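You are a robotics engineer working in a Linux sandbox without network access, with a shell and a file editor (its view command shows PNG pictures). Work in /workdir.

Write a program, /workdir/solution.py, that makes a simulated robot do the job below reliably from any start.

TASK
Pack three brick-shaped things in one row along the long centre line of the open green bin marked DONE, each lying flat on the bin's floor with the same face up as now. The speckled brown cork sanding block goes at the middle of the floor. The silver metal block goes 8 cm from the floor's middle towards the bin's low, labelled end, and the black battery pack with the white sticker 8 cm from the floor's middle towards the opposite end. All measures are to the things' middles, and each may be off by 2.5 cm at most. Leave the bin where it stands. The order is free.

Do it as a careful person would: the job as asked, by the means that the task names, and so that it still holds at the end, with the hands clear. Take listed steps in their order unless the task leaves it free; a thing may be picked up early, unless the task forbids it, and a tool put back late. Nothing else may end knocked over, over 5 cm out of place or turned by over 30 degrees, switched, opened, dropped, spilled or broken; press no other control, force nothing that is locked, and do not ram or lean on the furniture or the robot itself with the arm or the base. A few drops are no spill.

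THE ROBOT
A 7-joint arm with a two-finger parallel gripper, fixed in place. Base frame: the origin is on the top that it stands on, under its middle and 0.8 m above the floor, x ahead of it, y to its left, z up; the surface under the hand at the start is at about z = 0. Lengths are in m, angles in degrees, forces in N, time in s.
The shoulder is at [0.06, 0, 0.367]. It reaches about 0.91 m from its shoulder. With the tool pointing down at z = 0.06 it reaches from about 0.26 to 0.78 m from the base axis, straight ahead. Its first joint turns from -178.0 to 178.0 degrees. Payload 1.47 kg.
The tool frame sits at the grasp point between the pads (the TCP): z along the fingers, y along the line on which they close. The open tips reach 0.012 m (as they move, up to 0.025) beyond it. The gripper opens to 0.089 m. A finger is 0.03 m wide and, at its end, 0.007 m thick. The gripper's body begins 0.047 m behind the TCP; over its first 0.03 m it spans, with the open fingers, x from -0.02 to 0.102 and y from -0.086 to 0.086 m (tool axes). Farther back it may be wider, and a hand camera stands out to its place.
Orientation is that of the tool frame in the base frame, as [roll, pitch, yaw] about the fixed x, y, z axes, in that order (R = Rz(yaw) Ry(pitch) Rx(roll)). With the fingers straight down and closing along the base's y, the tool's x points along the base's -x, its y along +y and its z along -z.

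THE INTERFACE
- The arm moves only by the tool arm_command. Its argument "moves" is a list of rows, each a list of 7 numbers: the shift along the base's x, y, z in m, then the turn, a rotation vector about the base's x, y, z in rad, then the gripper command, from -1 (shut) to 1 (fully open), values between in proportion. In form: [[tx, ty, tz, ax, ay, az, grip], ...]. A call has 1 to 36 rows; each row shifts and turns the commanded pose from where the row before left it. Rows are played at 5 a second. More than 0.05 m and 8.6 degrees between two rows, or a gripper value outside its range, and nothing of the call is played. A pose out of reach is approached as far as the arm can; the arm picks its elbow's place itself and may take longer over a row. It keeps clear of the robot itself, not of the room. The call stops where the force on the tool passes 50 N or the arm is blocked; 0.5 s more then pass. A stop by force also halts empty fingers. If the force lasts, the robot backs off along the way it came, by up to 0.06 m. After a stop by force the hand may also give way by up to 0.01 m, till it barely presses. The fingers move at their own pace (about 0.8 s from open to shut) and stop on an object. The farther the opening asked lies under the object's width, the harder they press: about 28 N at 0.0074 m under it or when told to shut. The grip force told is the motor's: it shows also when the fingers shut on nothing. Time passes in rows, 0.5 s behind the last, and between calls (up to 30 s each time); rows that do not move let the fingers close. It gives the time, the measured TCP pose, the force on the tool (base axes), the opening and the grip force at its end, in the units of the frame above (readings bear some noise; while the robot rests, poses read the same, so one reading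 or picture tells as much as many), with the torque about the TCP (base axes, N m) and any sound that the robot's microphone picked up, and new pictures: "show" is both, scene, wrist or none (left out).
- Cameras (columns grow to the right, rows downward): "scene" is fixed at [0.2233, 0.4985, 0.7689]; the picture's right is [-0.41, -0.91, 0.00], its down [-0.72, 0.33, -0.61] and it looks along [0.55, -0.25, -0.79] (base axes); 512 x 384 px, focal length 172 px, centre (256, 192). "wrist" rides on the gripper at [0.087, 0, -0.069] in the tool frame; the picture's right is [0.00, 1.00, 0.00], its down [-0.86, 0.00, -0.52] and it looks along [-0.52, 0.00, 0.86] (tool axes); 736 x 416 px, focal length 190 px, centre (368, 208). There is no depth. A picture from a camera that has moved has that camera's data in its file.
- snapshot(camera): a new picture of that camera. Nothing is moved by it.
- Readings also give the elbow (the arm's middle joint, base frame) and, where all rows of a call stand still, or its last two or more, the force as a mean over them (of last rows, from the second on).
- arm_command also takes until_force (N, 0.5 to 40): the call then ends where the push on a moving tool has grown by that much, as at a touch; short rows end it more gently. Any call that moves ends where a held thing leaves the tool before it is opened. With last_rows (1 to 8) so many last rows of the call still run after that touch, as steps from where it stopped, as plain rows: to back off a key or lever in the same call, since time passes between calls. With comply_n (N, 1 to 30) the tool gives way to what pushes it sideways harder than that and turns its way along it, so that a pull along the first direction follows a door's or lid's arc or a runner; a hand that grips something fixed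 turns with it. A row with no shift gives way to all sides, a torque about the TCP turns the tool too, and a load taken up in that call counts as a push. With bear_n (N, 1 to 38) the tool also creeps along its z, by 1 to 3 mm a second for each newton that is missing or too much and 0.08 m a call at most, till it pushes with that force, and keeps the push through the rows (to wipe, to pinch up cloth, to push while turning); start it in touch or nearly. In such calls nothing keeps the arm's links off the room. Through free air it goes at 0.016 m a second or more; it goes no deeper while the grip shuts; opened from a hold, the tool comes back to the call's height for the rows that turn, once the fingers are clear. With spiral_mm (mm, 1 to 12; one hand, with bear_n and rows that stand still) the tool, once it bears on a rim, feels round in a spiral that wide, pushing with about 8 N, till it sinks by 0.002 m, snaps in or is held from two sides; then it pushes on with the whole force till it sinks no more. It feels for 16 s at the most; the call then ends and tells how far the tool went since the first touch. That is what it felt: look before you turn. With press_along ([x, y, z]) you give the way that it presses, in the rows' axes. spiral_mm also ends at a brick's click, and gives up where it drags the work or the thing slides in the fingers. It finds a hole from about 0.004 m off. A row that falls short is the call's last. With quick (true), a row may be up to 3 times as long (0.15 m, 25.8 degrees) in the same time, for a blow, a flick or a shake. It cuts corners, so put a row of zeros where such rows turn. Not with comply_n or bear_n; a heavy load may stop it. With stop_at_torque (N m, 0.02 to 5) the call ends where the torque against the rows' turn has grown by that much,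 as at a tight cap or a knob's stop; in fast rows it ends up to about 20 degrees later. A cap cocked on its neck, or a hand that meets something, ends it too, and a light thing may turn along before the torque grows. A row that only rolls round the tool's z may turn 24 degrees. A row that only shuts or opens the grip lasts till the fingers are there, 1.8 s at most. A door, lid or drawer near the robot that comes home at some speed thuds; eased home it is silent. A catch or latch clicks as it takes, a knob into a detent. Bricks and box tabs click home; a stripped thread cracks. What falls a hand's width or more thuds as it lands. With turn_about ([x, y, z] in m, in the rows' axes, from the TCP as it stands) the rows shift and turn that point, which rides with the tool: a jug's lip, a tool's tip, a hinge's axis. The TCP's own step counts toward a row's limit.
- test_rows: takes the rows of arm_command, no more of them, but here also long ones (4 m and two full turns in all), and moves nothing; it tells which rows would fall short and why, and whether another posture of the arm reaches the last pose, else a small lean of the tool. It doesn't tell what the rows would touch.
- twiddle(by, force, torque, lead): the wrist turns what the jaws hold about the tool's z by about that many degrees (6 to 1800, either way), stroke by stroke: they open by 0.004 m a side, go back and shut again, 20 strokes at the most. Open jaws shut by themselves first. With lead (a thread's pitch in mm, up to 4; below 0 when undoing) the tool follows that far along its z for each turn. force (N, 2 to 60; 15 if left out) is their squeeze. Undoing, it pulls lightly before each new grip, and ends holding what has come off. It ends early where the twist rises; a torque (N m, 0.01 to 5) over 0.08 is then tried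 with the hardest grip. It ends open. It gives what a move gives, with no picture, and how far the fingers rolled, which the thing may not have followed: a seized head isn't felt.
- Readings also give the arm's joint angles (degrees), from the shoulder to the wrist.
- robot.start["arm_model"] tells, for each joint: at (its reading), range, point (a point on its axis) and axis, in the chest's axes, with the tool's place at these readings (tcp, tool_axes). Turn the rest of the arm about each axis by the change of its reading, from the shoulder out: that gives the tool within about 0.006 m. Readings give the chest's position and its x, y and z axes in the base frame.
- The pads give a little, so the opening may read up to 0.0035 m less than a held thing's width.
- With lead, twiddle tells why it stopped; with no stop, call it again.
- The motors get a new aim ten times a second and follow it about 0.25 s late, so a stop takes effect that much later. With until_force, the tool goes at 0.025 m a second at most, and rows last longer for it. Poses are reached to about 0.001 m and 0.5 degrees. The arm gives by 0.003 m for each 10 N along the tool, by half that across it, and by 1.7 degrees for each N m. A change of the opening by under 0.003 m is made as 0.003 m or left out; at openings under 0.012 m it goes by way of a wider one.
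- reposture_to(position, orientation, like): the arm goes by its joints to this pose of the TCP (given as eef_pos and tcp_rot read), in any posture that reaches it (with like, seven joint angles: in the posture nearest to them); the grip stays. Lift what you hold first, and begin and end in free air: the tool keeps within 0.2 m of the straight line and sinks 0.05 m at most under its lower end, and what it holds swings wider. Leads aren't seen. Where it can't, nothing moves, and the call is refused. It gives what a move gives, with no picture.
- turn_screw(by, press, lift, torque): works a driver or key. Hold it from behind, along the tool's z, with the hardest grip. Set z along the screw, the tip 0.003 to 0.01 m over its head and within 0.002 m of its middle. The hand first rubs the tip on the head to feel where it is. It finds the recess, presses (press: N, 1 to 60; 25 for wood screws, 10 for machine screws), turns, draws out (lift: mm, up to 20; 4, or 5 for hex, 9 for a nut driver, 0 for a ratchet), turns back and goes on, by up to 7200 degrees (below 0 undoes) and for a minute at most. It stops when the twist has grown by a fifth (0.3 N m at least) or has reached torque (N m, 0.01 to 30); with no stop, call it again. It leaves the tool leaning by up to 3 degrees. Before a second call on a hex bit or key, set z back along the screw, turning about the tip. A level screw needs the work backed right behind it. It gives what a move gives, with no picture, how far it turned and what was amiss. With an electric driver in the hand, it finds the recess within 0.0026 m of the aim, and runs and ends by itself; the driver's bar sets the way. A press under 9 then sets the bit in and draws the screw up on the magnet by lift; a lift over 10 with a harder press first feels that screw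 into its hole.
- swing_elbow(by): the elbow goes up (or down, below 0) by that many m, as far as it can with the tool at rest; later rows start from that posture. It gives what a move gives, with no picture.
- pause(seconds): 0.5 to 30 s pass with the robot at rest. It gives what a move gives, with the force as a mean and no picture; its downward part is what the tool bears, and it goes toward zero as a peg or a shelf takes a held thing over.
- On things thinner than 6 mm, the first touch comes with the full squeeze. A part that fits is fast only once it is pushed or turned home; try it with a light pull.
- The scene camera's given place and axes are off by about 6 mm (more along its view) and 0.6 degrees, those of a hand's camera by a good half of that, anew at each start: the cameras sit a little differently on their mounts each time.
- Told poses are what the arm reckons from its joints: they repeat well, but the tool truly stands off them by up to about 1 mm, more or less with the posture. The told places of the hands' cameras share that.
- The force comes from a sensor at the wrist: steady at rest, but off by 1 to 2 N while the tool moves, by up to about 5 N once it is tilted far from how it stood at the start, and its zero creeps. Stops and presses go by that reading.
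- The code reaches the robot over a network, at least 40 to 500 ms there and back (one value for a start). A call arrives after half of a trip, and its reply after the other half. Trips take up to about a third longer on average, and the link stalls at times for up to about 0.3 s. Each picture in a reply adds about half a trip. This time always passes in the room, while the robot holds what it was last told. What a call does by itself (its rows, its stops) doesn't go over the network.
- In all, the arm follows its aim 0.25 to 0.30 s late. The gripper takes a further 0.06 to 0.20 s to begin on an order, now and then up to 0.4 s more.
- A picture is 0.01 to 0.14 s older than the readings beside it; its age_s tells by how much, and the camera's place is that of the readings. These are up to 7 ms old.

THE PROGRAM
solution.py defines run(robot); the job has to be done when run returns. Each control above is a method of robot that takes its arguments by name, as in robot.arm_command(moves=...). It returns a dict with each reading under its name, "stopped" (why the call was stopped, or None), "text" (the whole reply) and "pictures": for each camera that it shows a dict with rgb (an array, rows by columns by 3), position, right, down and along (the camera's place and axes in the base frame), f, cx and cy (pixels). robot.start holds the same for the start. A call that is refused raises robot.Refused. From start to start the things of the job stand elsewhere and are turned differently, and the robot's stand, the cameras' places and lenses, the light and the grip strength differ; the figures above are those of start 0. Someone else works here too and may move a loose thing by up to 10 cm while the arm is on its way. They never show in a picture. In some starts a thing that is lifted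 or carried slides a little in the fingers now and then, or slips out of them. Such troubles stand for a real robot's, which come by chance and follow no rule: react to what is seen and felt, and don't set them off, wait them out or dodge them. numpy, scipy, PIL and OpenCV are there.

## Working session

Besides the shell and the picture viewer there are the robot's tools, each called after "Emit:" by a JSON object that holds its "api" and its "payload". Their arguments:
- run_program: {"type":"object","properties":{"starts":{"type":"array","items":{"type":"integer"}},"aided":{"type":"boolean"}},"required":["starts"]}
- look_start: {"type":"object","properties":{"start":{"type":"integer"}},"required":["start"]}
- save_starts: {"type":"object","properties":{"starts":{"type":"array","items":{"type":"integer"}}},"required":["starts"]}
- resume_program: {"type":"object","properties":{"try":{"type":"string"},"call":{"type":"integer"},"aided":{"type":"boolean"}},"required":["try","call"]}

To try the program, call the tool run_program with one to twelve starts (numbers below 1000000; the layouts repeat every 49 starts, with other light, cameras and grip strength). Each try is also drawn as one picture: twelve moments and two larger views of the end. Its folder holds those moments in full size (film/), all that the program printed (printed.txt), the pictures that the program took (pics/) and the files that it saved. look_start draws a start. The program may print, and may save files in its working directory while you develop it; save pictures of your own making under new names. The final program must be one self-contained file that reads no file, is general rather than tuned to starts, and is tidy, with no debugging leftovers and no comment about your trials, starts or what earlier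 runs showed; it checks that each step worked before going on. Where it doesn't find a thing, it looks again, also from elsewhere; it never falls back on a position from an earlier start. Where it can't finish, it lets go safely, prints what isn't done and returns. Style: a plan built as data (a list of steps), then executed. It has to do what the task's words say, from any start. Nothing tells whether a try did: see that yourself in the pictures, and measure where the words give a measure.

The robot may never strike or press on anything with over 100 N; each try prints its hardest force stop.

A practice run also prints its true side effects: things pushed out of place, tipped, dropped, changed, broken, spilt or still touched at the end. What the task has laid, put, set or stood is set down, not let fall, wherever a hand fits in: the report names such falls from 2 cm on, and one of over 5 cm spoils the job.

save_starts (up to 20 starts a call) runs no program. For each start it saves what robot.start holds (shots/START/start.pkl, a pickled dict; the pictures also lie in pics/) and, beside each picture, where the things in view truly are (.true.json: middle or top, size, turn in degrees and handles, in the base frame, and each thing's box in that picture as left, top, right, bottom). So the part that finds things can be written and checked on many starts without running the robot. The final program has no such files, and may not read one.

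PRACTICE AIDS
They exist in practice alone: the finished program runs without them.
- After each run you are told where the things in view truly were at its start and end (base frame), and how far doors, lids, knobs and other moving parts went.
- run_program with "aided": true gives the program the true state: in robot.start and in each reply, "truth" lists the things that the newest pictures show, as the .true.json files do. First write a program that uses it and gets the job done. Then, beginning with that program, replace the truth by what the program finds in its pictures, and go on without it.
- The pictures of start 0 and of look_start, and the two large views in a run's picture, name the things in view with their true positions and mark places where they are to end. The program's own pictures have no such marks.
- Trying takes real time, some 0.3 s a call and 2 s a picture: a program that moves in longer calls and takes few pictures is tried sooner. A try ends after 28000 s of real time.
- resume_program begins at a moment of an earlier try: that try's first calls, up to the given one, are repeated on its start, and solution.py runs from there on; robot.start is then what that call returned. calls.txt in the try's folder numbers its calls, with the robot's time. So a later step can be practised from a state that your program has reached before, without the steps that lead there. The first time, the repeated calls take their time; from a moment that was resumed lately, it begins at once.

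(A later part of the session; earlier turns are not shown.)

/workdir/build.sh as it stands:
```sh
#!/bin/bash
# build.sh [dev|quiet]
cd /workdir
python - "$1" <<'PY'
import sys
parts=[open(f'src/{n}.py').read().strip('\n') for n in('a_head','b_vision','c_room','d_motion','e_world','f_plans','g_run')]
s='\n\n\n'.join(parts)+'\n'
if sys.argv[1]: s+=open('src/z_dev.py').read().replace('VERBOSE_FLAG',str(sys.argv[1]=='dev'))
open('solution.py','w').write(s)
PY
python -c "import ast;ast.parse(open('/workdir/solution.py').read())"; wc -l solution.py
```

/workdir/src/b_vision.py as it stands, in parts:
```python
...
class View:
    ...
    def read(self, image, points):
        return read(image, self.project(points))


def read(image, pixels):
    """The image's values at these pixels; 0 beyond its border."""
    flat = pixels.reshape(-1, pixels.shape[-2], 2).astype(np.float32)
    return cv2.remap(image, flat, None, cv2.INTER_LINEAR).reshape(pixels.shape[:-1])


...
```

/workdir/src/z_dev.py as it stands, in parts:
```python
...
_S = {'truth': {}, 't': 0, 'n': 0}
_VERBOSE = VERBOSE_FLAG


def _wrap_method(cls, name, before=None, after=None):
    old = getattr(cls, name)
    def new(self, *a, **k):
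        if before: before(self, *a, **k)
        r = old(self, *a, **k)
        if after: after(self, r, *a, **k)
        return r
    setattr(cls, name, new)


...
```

Emit:
{"api": "run_program", "payload": {"starts": [2,3,5,9,13,24], "aided": true}}

```text
start 2: the program crashed; ended at 31 s after 17 calls; force stops 0; side effects: sander is still touched; picture: runs/009_start2/film.png
truly, at the start (base frame, m): sanding block middle [0.68, 0.059, 0.015], turned 90.0 degrees; riveted parts bin top [0.41, 0.272, 0.004], turned 71.0 degrees; hinge block middle [0.65, 0.245, 0.011], turned 0.0 degrees; battery pack middle [0.096, 0.276, 0.023], turned -22.0 degrees; parts bin middle [0.41, 0.272, 0.045], turned 71.0 degrees
truly, at the end (base frame, m): sanding block middle [0.408, 0.267, 0.138], turned 71.0 degrees; riveted parts bin top [0.41, 0.272, 0.004], turned 71.0 degrees; hinge block middle [0.65, 0.245, 0.011], turned 0.0 degrees; battery pack middle [0.096, 0.276, 0.023], turned -22.0 degrees; parts bin middle [0.41, 0.272, 0.045], turned 71.0 degrees; upholstery bench first drawer middle [0.47, 0.213, -0.124], slid to 0.011 (shut 0.0, open 0.331)
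truly, parts that move: upholstery bench first drawer slides from 0 (shut) to 331 (open) mm: 11 at the start, 11 to 11 on the way, 11 at the end
eback (most recent call last):
  File "<frozen runpy>", line 203, in _run_module_as_main
  File "<frozen runpy>", line 88, in _run_code
  File "solution.py", line 1342, in run
    packer.carry_out([("survey",), ("pack", cork), ("pack", silver), ("pack", battery), ("pack_what_is_left",), ("report",)])
    ~~~~~~~~~~~~~~~~^^^^^^^^^^^^^^^^^^^^^^^^^^^^^^^^^^^^^^^^^^^^^^^^^^^^^^^^^^^^^^^^^^^^^^^^^^^^^^^^^^^^^^^^^^^^^^^^^^^^^^^^^
  File "solution.py", line 1128, in carry_out
    getattr(self, action)(*arguments)
    ~~~~~~~~~~~~~~~~~~~~~^^^^^^^^^^^^
  File "solution.py", line 1321, in pack
    self.carry_out(plan.steps)
    ~~~~~~~~~~~~~~^^^^^^^^^^^^
  File "solution.py", line 1128, in carry_out
    getattr(self, action)(*arguments)
    ~~~~~~~~~~~~~~~~~~~~~^^^^^^^^^^^^
  File "solution.py", line 1194, in confirm
    self.observe()
    ~~~~~~~~~~~~^^
  File "solution.py", line 1142, in observe
    view = self.hand_view(self.arm.picture("wrist"))
                          ~~~~~~~~~~~~~~~~^^^^^^^^^
  File "solution.py", line 1368, in _pic
    with open('views.jsonl', 'a') as f: f.write(json.dumps({'n': _S['n'], 'cam': camera, 'tool': self.tool.tolist(), 'w': self.width, 'truth': _S['truth'], 'pos': list(map(float, r['pictures'][camera]['position'])), 'held': self.opening < self.width - 0.003}) + '\n')
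                                                ~~~~~~~~~~^^^^^^^^^^^^^^^^^^^^^^^^^^^^^^^^^^^^^^^^^^^^^^^^^^^^^^^^^^^^^^^^^^^^^^^^^^^^^^^^^^^^^^^^^^^^^^^^^^^^^^^^^^^^^^^^^^^^^^^^^^^^^^^^^^^^^^^^^^^^^^^^^^^^^^^^^^^^^^^^^^^^^^^^^^^^^^^^^^^^^^^^^^^^^^^^^^^^^^^^^
    return _default_encoder.encode(obj)
           ~~~~~~~~~~~~~~~~~~~~~~~^^^^^
    chunks = self.iterencode(o, _one_shot=True)
    return _iterencode(o, 0)
    raise TypeError(f'Object of type {o.__class__.__name__} '
                    f'is not JSON serializable')
TypeError: Object of type bool is not JSON serializable

start 3: the program crashed; ended at 30 s after 21 calls; force stops 0; side effects: sander is still touched; picture: runs/009_start3/film.png
truly, at the start (base frame, m): sanding block middle [0.328, 0.081, 0.015], turned -90.0 degrees; riveted parts bin top [0.517, -0.024, 0.004], turned -86.0 degrees; hinge block middle [0.223, -0.158, 0.011], turned 180.0 degrees; battery pack middle [0.558, -0.275, 0.023], turned 132.0 degrees; parts bin middle [0.517, -0.024, 0.045], turned -86.0 degrees; air cell middle [0.43, 0.198, 0.017]; air cell middle [0.63, 0.198, 0.017]; air cell middle [0.23, 0.198, 0.017]; upholstery bench first drawer middle [0.33, -0.213, -0.124], slid to 0.011 (shut 0.0, open 0.331)
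truly, at the end (base frame, m): sanding block middle [0.518, -0.026, 0.138], turned -86.0 degrees; riveted parts bin top [0.517, -0.024, 0.004], turned -86.0 degrees; hinge block middle [0.223, -0.158, 0.011], turned 180.0 degrees; battery pack middle [0.558, -0.275, 0.023], turned 132.0 degrees; parts bin middle [0.517, -0.024, 0.045], turned -86.0 degrees; air cell middle [0.43, 0.198, 0.017]; air cell middle [0.63, 0.198, 0.017]; air cell middle [0.23, 0.198, 0.017]; upholstery bench first drawer middle [0.33, -0.213, -0.124], slid to 0.011 (shut 0.0, open 0.331); neck pad middle [0.85, 0.23, 0.025]
truly, parts that move: upholstery bench first drawer slides from 0 (shut) to 331 (open) mm: 11 at the start, 11 to 11 on the way, 11 at the end
eback (most recent call last):
  File "<frozen runpy>", line 203, in _run_module_as_main
  File "<frozen runpy>", line 88, in _run_code
  File "solution.py", line 1342, in run
    packer.carry_out([("survey",), ("pack", cork), ("pack", silver), ("pack", battery), ("pack_what_is_left",), ("report",)])
    ~~~~~~~~~~~~~~~~^^^^^^^^^^^^^^^^^^^^^^^^^^^^^^^^^^^^^^^^^^^^^^^^^^^^^^^^^^^^^^^^^^^^^^^^^^^^^^^^^^^^^^^^^^^^^^^^^^^^^^^^^
  File "solution.py", line 1128, in carry_out
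    getattr(self, action)(*arguments)
    ~~~~~~~~~~~~~~~~~~~~~^^^^^^^^^^^^
  File "solution.py", line 1321, in pack
    self.carry_out(plan.steps)
    ~~~~~~~~~~~~~~^^^^^^^^^^^^
  File "solution.py", line 1128, in carry_out
    getattr(self, action)(*arguments)
    ~~~~~~~~~~~~~~~~~~~~~^^^^^^^^^^^^
  File "solution.py", line 1194, in confirm
    self.observe()
    ~~~~~~~~~~~~^^
  File "solution.py", line 1142, in observe
    view = self.hand_view(self.arm.picture("wrist"))
                          ~~~~~~~~~~~~~~~~^^^^^^^^^
  File "solution.py", line 1368, in _pic
    with open('views.jsonl', 'a') as f: f.write(json.dumps({'n': _S['n'], 'cam': camera, 'tool': self.tool.tolist(), 'w': self.width, 'truth': _S['truth'], 'pos': list(map(float, r['pictures'][camera]['position'])), 'held': self.opening < self.width - 0.003}) + '\n')
                                                ~~~~~~~~~~^^^^^^^^^^^^^^^^^^^^^^^^^^^^^^^^^^^^^^^^^^^^^^^^^^^^^^^^^^^^^^^^^^^^^^^^^^^^^^^^^^^^^^^^^^^^^^^^^^^^^^^^^^^^^^^^^^^^^^^^^^^^^^^^^^^^^^^^^^^^^^^^^^^^^^^^^^^^^^^^^^^^^^^^^^^^^^^^^^^^^^^^^^^^^^^^^^^^^^^^^
    return _default_encoder.encode(obj)
           ~~~~~~~~~~~~~~~~~~~~~~~^^^^^
    chunks = self.iterencode(o, _one_shot=True)
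    return _iterencode(o, 0)
    raise TypeError(f'Object of type {o.__class__.__name__} '
                    f'is not JSON serializable')
TypeError: Object of type bool is not JSON serializable

start 5: the program crashed; ended at 43 s after 21 calls; force stops 0; side effects: sander is still touched; picture: runs/009_start5/film.png
truly, at the start (base frame, m): sanding block middle [0.787, 0.09, 0.015], turned 90.0 degrees; riveted parts bin top [0.392, 0.075, 0.004], turned 109.0 degrees; hinge block middle [0.673, 0.241, 0.011], turned 0.0 degrees; battery pack middle [0.007, 0.272, 0.023], turned 126.0 degrees; parts bin middle [0.392, 0.075, 0.045], turned 109.0 degrees; air cell middle [0.37, -0.198, 0.017]; air cell middle [0.57, -0.198, 0.017]; air cell middle [0.171, -0.198, 0.017]; air cell middle [0.77, -0.198, 0.017]
truly, at the end (base frame, m): sanding block middle [0.393, 0.075, 0.138], turned 108.0 degrees; riveted parts bin top [0.392, 0.075, 0.004], turned 109.0 degrees; hinge block middle [0.673, 0.241, 0.011], turned 0.0 degrees; battery pack middle [0.007, 0.272, 0.023], turned 126.0 degrees; parts bin middle [0.392, 0.075, 0.045], turned 109.0 degrees; air cell middle [0.37, -0.198, 0.017]; upholstery bench first drawer middle [0.47, 0.213, -0.124], slid to 0.011 (shut 0.0, open 0.331); air cell middle [0.57, -0.198, 0.017]; air cell middle [0.171, -0.198, 0.017]
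truly, parts that move: upholstery bench first drawer slides from 0 (shut) to 331 (open) mm: 11 at the start, 11 to 11 on the way, 11 at the end
eback (most recent call last):
  File "<frozen runpy>", line 203, in _run_module_as_main
  File "<frozen runpy>", line 88, in _run_code
  File "solution.py", line 1342, in run
    packer.carry_out([("survey",), ("pack", cork), ("pack", silver), ("pack", battery), ("pack_what_is_left",), ("report",)])
    ~~~~~~~~~~~~~~~~^^^^^^^^^^^^^^^^^^^^^^^^^^^^^^^^^^^^^^^^^^^^^^^^^^^^^^^^^^^^^^^^^^^^^^^^^^^^^^^^^^^^^^^^^^^^^^^^^^^^^^^^^
  File "solution.py", line 1128, in carry_out
    getattr(self, action)(*arguments)
    ~~~~~~~~~~~~~~~~~~~~~^^^^^^^^^^^^
  File "solution.py", line 1321, in pack
    self.carry_out(plan.steps)
    ~~~~~~~~~~~~~~^^^^^^^^^^^^
  File "solution.py", line 1128, in carry_out
    getattr(self, action)(*arguments)
    ~~~~~~~~~~~~~~~~~~~~~^^^^^^^^^^^^
  File "solution.py", line 1194, in confirm
    self.observe()
    ~~~~~~~~~~~~^^
  File "solution.py", line 1142, in observe
    view = self.hand_view(self.arm.picture("wrist"))
                          ~~~~~~~~~~~~~~~~^^^^^^^^^
  File "solution.py", line 1368, in _pic
    with open('views.jsonl', 'a') as f: f.write(json.dumps({'n': _S['n'], 'cam': camera, 'tool': self.tool.tolist(), 'w': self.width, 'truth': _S['truth'], 'pos': list(map(float, r['pictures'][camera]['position'])), 'held': self.opening < self.width - 0.003}) + '\n')
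                                                ~~~~~~~~~~^^^^^^^^^^^^^^^^^^^^^^^^^^^^^^^^^^^^^^^^^^^^^^^^^^^^^^^^^^^^^^^^^^^^^^^^^^^^^^^^^^^^^^^^^^^^^^^^^^^^^^^^^^^^^^^^^^^^^^^^^^^^^^^^^^^^^^^^^^^^^^^^^^^^^^^^^^^^^^^^^^^^^^^^^^^^^^^^^^^^^^^^^^^^^^^^^^^^^^^^^
    return _default_encoder.encode(obj)
           ~~~~~~~~~~~~~~~~~~~~~~~^^^^^
    chunks = self.iterencode(o, _one_shot=True)
    return _iterencode(o, 0)
    raise TypeError(f'Object of type {o.__class__.__name__} '
                    f'is not JSON serializable')
TypeError: Object of type bool is not JSON serializable

start 9: the program crashed; ended at 28 s after 17 calls; force stops 0; side effects: sander is still touched; picture: runs/009_start9/film.png
truly, at the start (base frame, m): sanding block middle [0.547, -0.512, 0.015], turned 45.0 degrees; riveted parts bin top [0.369, -0.209, 0.004], turned -118.0 degrees; hinge block middle [0.597, -0.391, 0.011], turned -45.0 degrees; battery pack middle [0.294, 0.161, 0.023], turned -89.0 degrees; parts bin middle [0.369, -0.209, 0.045], turned -118.0 degrees; air cell middle [0.122, -0.402, 0.017]; upholstery bench first drawer middle [0.483, -0.182, -0.124], slid to 0.011 (shut 0.0, open 0.331)
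truly, at the end (base frame, m): sanding block middle [0.367, -0.209, 0.13], turned 62.0 degrees; riveted parts bin top [0.369, -0.209, 0.004], turned -118.0 degrees; hinge block middle [0.597, -0.391, 0.011], turned -45.0 degrees; battery pack middle [0.294, 0.161, 0.023], turned -89.0 degrees; parts bin middle [0.369, -0.209, 0.045], turned -118.0 degrees; upholstery bench first drawer middle [0.483, -0.182, -0.124], slid to 0.011 (shut 0.0, open 0.331); air cell middle [0.122, -0.402, 0.017]; air cell middle [0.263, -0.543, 0.017]; air cell middle [-0.02, -0.261, 0.017]
truly, parts that move: upholstery bench first drawer slides from 0 (shut) to 331 (open) mm: 11 at the start, 11 to 11 on the way, 11 at the end
eback (most recent call last):
  File "<frozen runpy>", line 203, in _run_module_as_main
  File "<frozen runpy>", line 88, in _run_code
  File "solution.py", line 1342, in run
    packer.carry_out([("survey",), ("pack", cork), ("pack", silver), ("pack", battery), ("pack_what_is_left",), ("report",)])
    ~~~~~~~~~~~~~~~~^^^^^^^^^^^^^^^^^^^^^^^^^^^^^^^^^^^^^^^^^^^^^^^^^^^^^^^^^^^^^^^^^^^^^^^^^^^^^^^^^^^^^^^^^^^^^^^^^^^^^^^^^
  File "solution.py", line 1128, in carry_out
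    getattr(self, action)(*arguments)
    ~~~~~~~~~~~~~~~~~~~~~^^^^^^^^^^^^
  File "solution.py", line 1321, in pack
    self.carry_out(plan.steps)
    ~~~~~~~~~~~~~~^^^^^^^^^^^^
  File "solution.py", line 1128, in carry_out
    getattr(self, action)(*arguments)
    ~~~~~~~~~~~~~~~~~~~~~^^^^^^^^^^^^
  File "solution.py", line 1194, in confirm
    self.observe()
    ~~~~~~~~~~~~^^
  File "solution.py", line 1142, in observe
    view = self.hand_view(self.arm.picture("wrist"))
                          ~~~~~~~~~~~~~~~~^^^^^^^^^
  File "solution.py", line 1368, in _pic
    with open('views.jsonl', 'a') as f: f.write(json.dumps({'n': _S['n'], 'cam': camera, 'tool': self.tool.tolist(), 'w': self.width, 'truth': _S['truth'], 'pos': list(map(float, r['pictures'][camera]['position'])), 'held': self.opening < self.width - 0.003}) + '\n')
                                                ~~~~~~~~~~^^^^^^^^^^^^^^^^^^^^^^^^^^^^^^^^^^^^^^^^^^^^^^^^^^^^^^^^^^^^^^^^^^^^^^^^^^^^^^^^^^^^^^^^^^^^^^^^^^^^^^^^^^^^^^^^^^^^^^^^^^^^^^^^^^^^^^^^^^^^^^^^^^^^^^^^^^^^^^^^^^^^^^^^^^^^^^^^^^^^^^^^^^^^^^^^^^^^^^^^^
    return _default_encoder.encode(obj)
           ~~~~~~~~~~~~~~~~~~~~~~~^^^^^
    chunks = self.iterencode(o, _one_shot=True)
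    return _iterencode(o, 0)
    raise TypeError(f'Object of type {o.__class__.__name__} '
                    f'is not JSON serializable')
TypeError: Object of type bool is not JSON serializable

start 13: the program crashed; ended at 34 s after 20 calls; force stops 0; side effects: sander is still touched; picture: runs/009_start13/film.png
truly, at the start (base frame, m): sanding block middle [0.613, -0.314, 0.015], turned 45.0 degrees; riveted parts bin top [0.334, -0.329, 0.004], turned 140.0 degrees; hinge block middle [0.572, -0.169, 0.011], turned -45.0 degrees; battery pack middle [0.288, 0.061, 0.023], turned -27.0 degrees; parts bin middle [0.334, -0.329, 0.045], turned 140.0 degrees; upholstery bench first drawer middle [0.483, -0.182, -0.124], slid to 0.011 (shut 0.0, open 0.331)
truly, at the end (base frame, m): sanding block middle [0.333, -0.33, 0.13], turned -41.0 degrees; riveted parts bin top [0.334, -0.329, 0.004], turned 140.0 degrees; hinge block middle [0.572, -0.169, 0.011], turned -45.0 degrees; battery pack middle [0.288, 0.061, 0.023], turned -27.0 degrees; parts bin middle [0.334, -0.329, 0.045], turned 140.0 degrees; air cell middle [0.122, -0.402, 0.017]; air cell middle [0.263, -0.543, 0.017]; upholstery bench first drawer middle [0.483, -0.182, -0.124], slid to 0.011 (shut 0.0, open 0.331); air cell middle [-0.02, -0.261, 0.017]; air cell middle [0.405, -0.685, 0.017]
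truly, parts that move: upholstery bench first drawer slides from 0 (shut) to 331 (open) mm: 11 at the start, 11 to 11 on the way, 11 at the end
eback (most recent call last):
  File "<frozen runpy>", line 203, in _run_module_as_main
  File "<frozen runpy>", line 88, in _run_code
  File "solution.py", line 1342, in run
    packer.carry_out([("survey",), ("pack", cork), ("pack", silver), ("pack", battery), ("pack_what_is_left",), ("report",)])
    ~~~~~~~~~~~~~~~~^^^^^^^^^^^^^^^^^^^^^^^^^^^^^^^^^^^^^^^^^^^^^^^^^^^^^^^^^^^^^^^^^^^^^^^^^^^^^^^^^^^^^^^^^^^^^^^^^^^^^^^^^
  File "solution.py", line 1128, in carry_out
    getattr(self, action)(*arguments)
    ~~~~~~~~~~~~~~~~~~~~~^^^^^^^^^^^^
  File "solution.py", line 1321, in pack
    self.carry_out(plan.steps)
    ~~~~~~~~~~~~~~^^^^^^^^^^^^
  File "solution.py", line 1128, in carry_out
    getattr(self, action)(*arguments)
    ~~~~~~~~~~~~~~~~~~~~~^^^^^^^^^^^^
  File "solution.py", line 1194, in confirm
    self.observe()
    ~~~~~~~~~~~~^^
  File "solution.py", line 1142, in observe
    view = self.hand_view(self.arm.picture("wrist"))
                          ~~~~~~~~~~~~~~~~^^^^^^^^^
  File "solution.py", line 1368, in _pic
    with open('views.jsonl', 'a') as f: f.write(json.dumps({'n': _S['n'], 'cam': camera, 'tool': self.tool.tolist(), 'w': self.width, 'truth': _S['truth'], 'pos': list(map(float, r['pictures'][camera]['position'])), 'held': self.opening < self.width - 0.003}) + '\n')
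                                                ~~~~~~~~~~^^^^^^^^^^^^^^^^^^^^^^^^^^^^^^^^^^^^^^^^^^^^^^^^^^^^^^^^^^^^^^^^^^^^^^^^^^^^^^^^^^^^^^^^^^^^^^^^^^^^^^^^^^^^^^^^^^^^^^^^^^^^^^^^^^^^^^^^^^^^^^^^^^^^^^^^^^^^^^^^^^^^^^^^^^^^^^^^^^^^^^^^^^^^^^^^^^^^^^^^^
    return _default_encoder.encode(obj)
           ~~~~~~~~~~~~~~~~~~~~~~~^^^^^
    chunks = self.iterencode(o, _one_shot=True)
    return _iterencode(o, 0)
    raise TypeError(f'Object of type {o.__class__.__name__} '
                    f'is not JSON serializable')
TypeError: Object of type bool is not JSON serializable

start 24: the program crashed; ended at 114 s after 91 calls; force stops 0; side effects: sander is still touched; picture: runs/009_start24/film.png
truly, at the start (base frame, m): sanding block middle [0.444, -0.373, 0.015], turned 45.0 degrees; riveted parts bin top [0.405, -0.143, 0.004], turned -50.0 degrees; hinge block middle [0.585, -0.191, 0.011], turned -45.0 degrees; battery pack middle [0.301, 0.117, 0.023], turned 172.0 degrees; parts bin middle [0.405, -0.143, 0.045], turned -50.0 degrees; air cell middle [0.122, -0.402, 0.017]; upholstery bench first drawer middle [0.483, -0.182, -0.124], slid to 0.011 (shut 0.0, open 0.331); air cell middle [0.263, -0.543, 0.017]
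truly, at the end (base frame, m): sanding block middle [0.426, -0.172, 0.227], turned 130.0 degrees; riveted parts bin top [0.405, -0.143, 0.004], turned -50.0 degrees; hinge block middle [0.585, -0.191, 0.011], turned -45.0 degrees; battery pack middle [0.301, 0.117, 0.023], turned 172.0 degrees; parts bin middle [0.405, -0.143, 0.045], turned -50.0 degrees; upholstery bench first drawer middle [0.483, -0.182, -0.124], slid to 0.011 (shut 0.0, open 0.331); air cell middle [0.122, -0.402, 0.017]
truly, parts that move: upholstery bench first drawer slides from 0 (shut) to 331 (open) mm: 11 at the start, 11 to 11 on the way, 11 at the end
h("solution.py")["run"](Robot())
  File "solution.py", line 1342, in run
    packer.carry_out([("survey",), ("pack", cork), ("pack", silver), ("pack", battery), ("pack_what_is_left",), ("report",)])
    ~~~~~~~~~~~~~~~~^^^^^^^^^^^^^^^^^^^^^^^^^^^^^^^^^^^^^^^^^^^^^^^^^^^^^^^^^^^^^^^^^^^^^^^^^^^^^^^^^^^^^^^^^^^^^^^^^^^^^^^^^
  File "solution.py", line 1128, in carry_out
    getattr(self, action)(*arguments)
    ~~~~~~~~~~~~~~~~~~~~~^^^^^^^^^^^^
  File "solution.py", line 1318, in pack
    plan = self.next_plan(thing)
  File "solution.py", line 1357, in new
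    r = old(self, *a, **k)
  File "solution.py", line 1303, in next_plan
    self.locate(world.bin)
    ~~~~~~~~~~~^^^^^^^^^^^
  File "solution.py", line 1180, in locate
    self.look_at(spot, 0.3 if thing.pose is None else thing.size[0], earlier)
    ~~~~~~~~~~~~^^^^^^^^^^^^^^^^^^^^^^^^^^^^^^^^^^^^^^^^^^^^^^^^^^^^^^^^^^^^^
  File "solution.py", line 1166, in look_at
    self.observe()
    ~~~~~~~~~~~~^^
  File "solution.py", line 1142, in observe
    view = self.hand_view(self.arm.picture("wrist"))
                          ~~~~~~~~~~~~~~~~^^^^^^^^^
  File "solution.py", line 1368, in _pic
    with open('views.jsonl', 'a') as f: f.write(json.dumps({'n': _S['n'], 'cam': camera, 'tool': self.tool.tolist(), 'w': self.width, 'truth': _S['truth'], 'pos': list(map(float, r['pictures'][camera]['position'])), 'held': self.opening < self.width - 0.003}) + '\n')
                                                ~~~~~~~~~~^^^^^^^^^^^^^^^^^^^^^^^^^^^^^^^^^^^^^^^^^^^^^^^^^^^^^^^^^^^^^^^^^^^^^^^^^^^^^^^^^^^^^^^^^^^^^^^^^^^^^^^^^^^^^^^^^^^^^^^^^^^^^^^^^^^^^^^^^^^^^^^^^^^^^^^^^^^^^^^^^^^^^^^^^^^^^^^^^^^^^^^^^^^^^^^^^^^^^^^^^
    return _default_encoder.encode(obj)
           ~~~~~~~~~~~~~~~~~~~~~~~^^^^^
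    chunks = self.iterencode(o, _one_shot=True)
    return _iterencode(o, 0)
    raise TypeError(f'Object of type {o.__class__.__name__} '
                    f'is not JSON serializable')
TypeError: Object of type bool is not JSON serializable
```

```bash
cd /workdir; python - <<'EOF'
s=open('src/z_dev.py').read()
s=s.replace("'held': self.opening < self.width - 0.003","'held': bool(self.opening < self.width - 0.003)")
s=s.replace("_VERBOSE = VERBOSE_FLAG\n","""_VERBOSE = VERBOSE_FLAG
import builtins as _b
def print(*a, **k):
    with open('log.txt', 'a') as f: _b.print(*a, file=f)
    if str(a[0]).startswith(('Not done', 'CRASH')): _b.print(*a)
_run = run
def run(robot):
    import traceback
    try: _run(robot)
    except Exception:
        print(traceback.format_exc()); print('CRASH', traceback.format_exc()[-200:])
""")
open('src/z_dev.py','w').write(s)
EOF
./build.sh dev; grep -v -E '^\s+(File|~|\^|return|got|packer|getattr|self|plan|r =|view|with|raise|chunks|f.)' runs/009_start24/printed.txt | cut -c1-170 | head -24; grep -h -A3 -m1 pic0 runs/009_start{3,5,13}/printed.txt | cut -c1-170; grep -h "pic[1-4] W" runs/009_start{3,5,13}/printed.txt | cut -c1-170
```

```text
1405 solution.py
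    pic0 S | bin d21 s0.81 (0.414,-0.146) | cor d38 s0.65 (0.454,-0.373) | sil d37 s0.70 (0.597,-0.200) | bat d19 s0.50 (0.310,0.111)
    pic0 W | bin d16 s0.52 (0.406,-0.142) | cor d16 s0.54 (0.445,-0.372) | sil d9 s0.69 (0.589,-0.192) | bat d19 s0.50 (0.310,0.111)
  t4 at [ -25.41    0.47    0.22  -29.96   -1.58 -132.27] dq [-16.   1.  20.  -0.  -9.   1.   7.] mount [-0.   0.4 -1. ]
    pic1 W | bin d4 s0.77 e(0,0)-0 | cor d4 s0.63 e(-1,3,0)-1 | sil d6 s0.70 e(-0,-1,0)-0 | bat d19 s0.50 e(9,-6,-1)-0
  t11 at [ -43.69    0.57    0.15  -15.      0.09 -135.32] dq [ 2.  0. -3.  0.  2. -0. -1.] mount [ 0.2  0.4 -1. ]
    pic2 W | bin d7 s0.55 e(3,-1)-0 | cor d3 s0.76 e(0,0,0)-0 | sil d6 s0.70 e(-0,-1,0)-0 | bat d19 s0.50 e(9,-6,-1)-0
t12 PLAN cork s 0.2 pick [-43.85   0.54   0.03  -0.27 -10.   -91.57]
  t16 at [-42.56   0.54   0.1   -0.5   -9.99 -92.89] dq [ 1.  0. -2. -0. -2. -0.  2.] mount [-0.   0.4 -0.4]
    pic3 W | bin d7 s0.55 e(3,-1)-0 | cor d3 s0.69 e(-0,-1,0)-0 | sil d6 s0.70 e(-0,-1,0)-0 | bat d19 s0.50 e(9,-6,-1)-0
  grip w 0.0623 of 0.062 26.4 F [0.6, -0.1, 1.2]
t25 PLAN cork s 0.2 deliver [-22.27   0.37   0.04   8.74  -4.46 -28.  ]
      stop: stopped in row 16: the held thing left the tool; the commanded pose is [0.4066, -0.1412, 0.1555] F [0.1, -0.5, 0.0] w 0.0473
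Packing the cork sanding block: the cork sanding block slipped out of the fingers; planning anew.
  t31 at [-22.05   0.34   0.15  15.    -0.09 -27.35] dq [-6.  0.  8. -0.  7.  0. -5.] mount [-0.   0.7 -0.7]
    pic4 W | bin d16 s0.00 e(3,-1)-0 | cor d3 s0.71 e(-1,-1,0)-0 | sil d6 s0.70 e(-0,-1,0)-0 | bat d19 s0.50 e(9,-6,-1)-0
t32 PLAN cork s 0.0 err inf 
  t35 at [-24.85   0.41   0.24  -0.    -0.   -24.66] dq [-7. -0.  7.  0.  1. -0. -1.] mount [-0.2  0.4 -0.4]
    pic5 W | bin d4 s0.77 e(-0,-1)-0 | cor d4 s0.61 e(-3,2,0)-0 | sil d4 s0.74 e(-2,-3,0)-0 | bat d19 s0.50 e(9,-6,-1)-0
  t39 at [-22.39   0.33   0.15  15.     0.    -0.  ] dq [-4.  0.  5. -0.  3. -0. -2.] mount [-0.2  0.4 -0.4]
    pic6 W | bin d5 s0.58 e(-2,-1)0 | cor d3 s0.71 e(0,-1,0)-0 | sil d4 s0.74 e(-2,-3,0)-0 | bat d19 s0.50 e(9,-6,-1)-0
t40 PLAN cork s 0.1 pick [-22.5    0.38   0.04   8.8   -4.76 -28.18]
  t42 at [-21.59   0.37   0.1    8.73  -4.9  -29.09] dq [-16.   1.  11.  -2. -25.   2.  20.] mount [-0.2  0.4 -0.4]
    pic7 W | bin d5 s0.59 e(-4,-2)0 | cor d3 s0.63 e(-0,-1,0)-0 | sil d4 s0.74 e(-2,-3,0)-0 | bat d19 s0.50 e(9,-6,-1)-0
  grip w 0.0619 of 0.062 26.8 F [0.1, 0.0, 0.0]
    pic0 S | bin d19 s0.49 (0.510,-0.024) | cor d20 s0.81 (0.321,0.086) | sil d18 s0.71 (0.217,-0.156) | bat d18 s0.49 (0.554,-0.271)
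    pic0 W | bin d16 s0.49 (0.517,-0.024) | cor d5 s0.66 (0.330,0.079) | sil d18 s0.71 (0.217,-0.156) | bat d18 s0.49 (0.554,-0.271)
  t6 at [  -6.04    0.5     0.24  -14.98   -0.78 -132.09] dq [-0. -0.  0. -0. -0. -0.  0.] mount [4.2 2.3 2. ]
    pic1 W | bin d5 s0.70 e(1,1)1 | cor d6 s0.57 e(4,2,0)2 | sil d18 s0.71 e(-6,2,0)1 | bat d18 s0.49 e(-4,4,-1)0
--
    pic0 S | bin d18 s0.75 (0.390,0.069) | cor d18 s0.76 (0.789,0.081) | sil d17 s0.77 (0.674,0.234) | bat d17 s0.59 (0.004,0.265)
    pic0 W | bin d18 s0.75 (0.390,0.069) | cor d10 s0.62 (0.782,0.094) | sil d6 s0.68 (0.670,0.242) | bat d17 s0.59 (0.004,0.265)
  t10 at [ 16.54   0.31   0.24   0.     0.   130.21] dq [-2.  0.  2.  0.  1. -0. -1.] mount [-3.3  1.6  5. ]
    pic1 W | bin d4 s0.77 e(-1,1)-0 | cor d10 s0.62 e(-5,4,0)-1 | sil d6 s0.70 e(-2,2,0)-0 | bat d17 s0.59 e(-3,-7,-1)1
--
    pic0 S | bin d21 s0.66 (0.335,-0.334) | cor d21 s0.70 (0.619,-0.327) | sil d20 s0.73 (0.580,-0.184) | bat d17 s0.45 (0.292,0.059)
    pic0 W | bin d16 s0.73 (0.335,-0.329) | cor d5 s0.58 (0.612,-0.313) | sil d5 s0.69 (0.572,-0.169) | bat d17 s0.45 (0.292,0.059)
  t5 at [ -53.76    0.4     0.24   -0.      0.   -131.29] dq [ 11.  -0. -11.  -0.  -1.   0.   1.] mount [ 0.8  0.2 -3.6]
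    pic1 W | bin d4 s0.73 e(-1,-0)-1 | cor d16 s0.00 e(-1,1,0)0 | sil d5 s0.69 e(0,0,0)1 | bat d17 s0.45 e(4,-2,-1)7
    pic1 W | bin d5 s0.70 e(1,1)1 | cor d6 s0.57 e(4,2,0)2 | sil d18 s0.71 e(-6,2,0)1 | bat d18 s0.49 e(-4,4,-1)0
    pic2 W | bin d5 s0.70 e(1,1)1 | cor d3 s0.79 e(1,1,0)0 | sil d18 s0.71 e(-6,2,0)1 | bat d18 s0.49 e(-4,4,-1)0
    pic3 W | bin d5 s0.70 e(1,1)1 | cor d3 s0.70 e(-0,2,0)0 | sil d18 s0.71 e(-6,2,0)1 | bat d18 s0.49 e(-4,4,-1)0
    pic1 W | bin d4 s0.77 e(-1,1)-0 | cor d10 s0.62 e(-5,4,0)-1 | sil d6 s0.70 e(-2,2,0)-0 | bat d17 s0.59 e(-3,-7,-1)1
    pic2 W | bin d4 s0.77 e(-1,1)-0 | cor d3 s0.84 e(2,-1,0)-0 | sil d5 s0.75 e(3,-3,0)-0 | bat d17 s0.59 e(-3,-7,-1)1
    pic3 W | bin d4 s0.77 e(-1,1)-0 | cor d3 s0.76 e(0,1,0)0 | sil d5 s0.75 e(3,-3,0)-0 | bat d17 s0.59 e(-3,-7,-1)1
    pic1 W | bin d4 s0.73 e(-1,-0)-1 | cor d16 s0.00 e(-1,1,0)0 | sil d5 s0.69 e(0,0,0)1 | bat d17 s0.45 e(4,-2,-1)7
    pic2 W | bin d4 s0.73 e(-1,-0)-1 | cor d3 s0.78 e(1,0,0)0 | sil d6 s0.67 e(1,-0,0)1 | bat d17 s0.45 e(4,-2,-1)7
    pic3 W | bin d4 s0.73 e(-1,-0)-1 | cor d3 s0.70 e(1,1,0)0 | sil d3 s0.81 e(1,-1,0)-0 | bat d17 s0.45 e(4,-2,-1)7
```

```bash
cd /workdir; ls; wc -l src/*.py solution.py; cat build.sh
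```

```text
build.sh
common.py
dv.py
kin.py
m2.py
mont.py
pics
probe.py
runs
shots
solution.py
src
start0
summ.py
t.py
t2.py
tb.py
tp.py
tv.py
v
   137 src/a_head.py
   338 src/b_vision.py
    55 src/c_room.py
   161 src/d_motion.py
    91 src/e_world.py
   259 src/f_plans.py
   291 src/g_run.py
    63 src/z_dev.py
  1405 solution.py
  2800 total
#!/bin/bash
# build.sh [dev|quiet]
cd /workdir
python - "$1" <<'PY'
import sys
parts=[open(f'src/{n}.py').read().strip('\n') for n in('a_head','b_vision','c_room','d_motion','e_world','f_plans','g_run')]
s='\n\n\n'.join(parts)+'\n'
if sys.argv[1]: s+=open('src/z_dev.py').read().replace('VERBOSE_FLAG',str(sys.argv[1]=='dev'))
open('solution.py','w').write(s)
PY
python -c "import ast;ast.parse(open('/workdir/solution.py').read())"; wc -l solution.py
```

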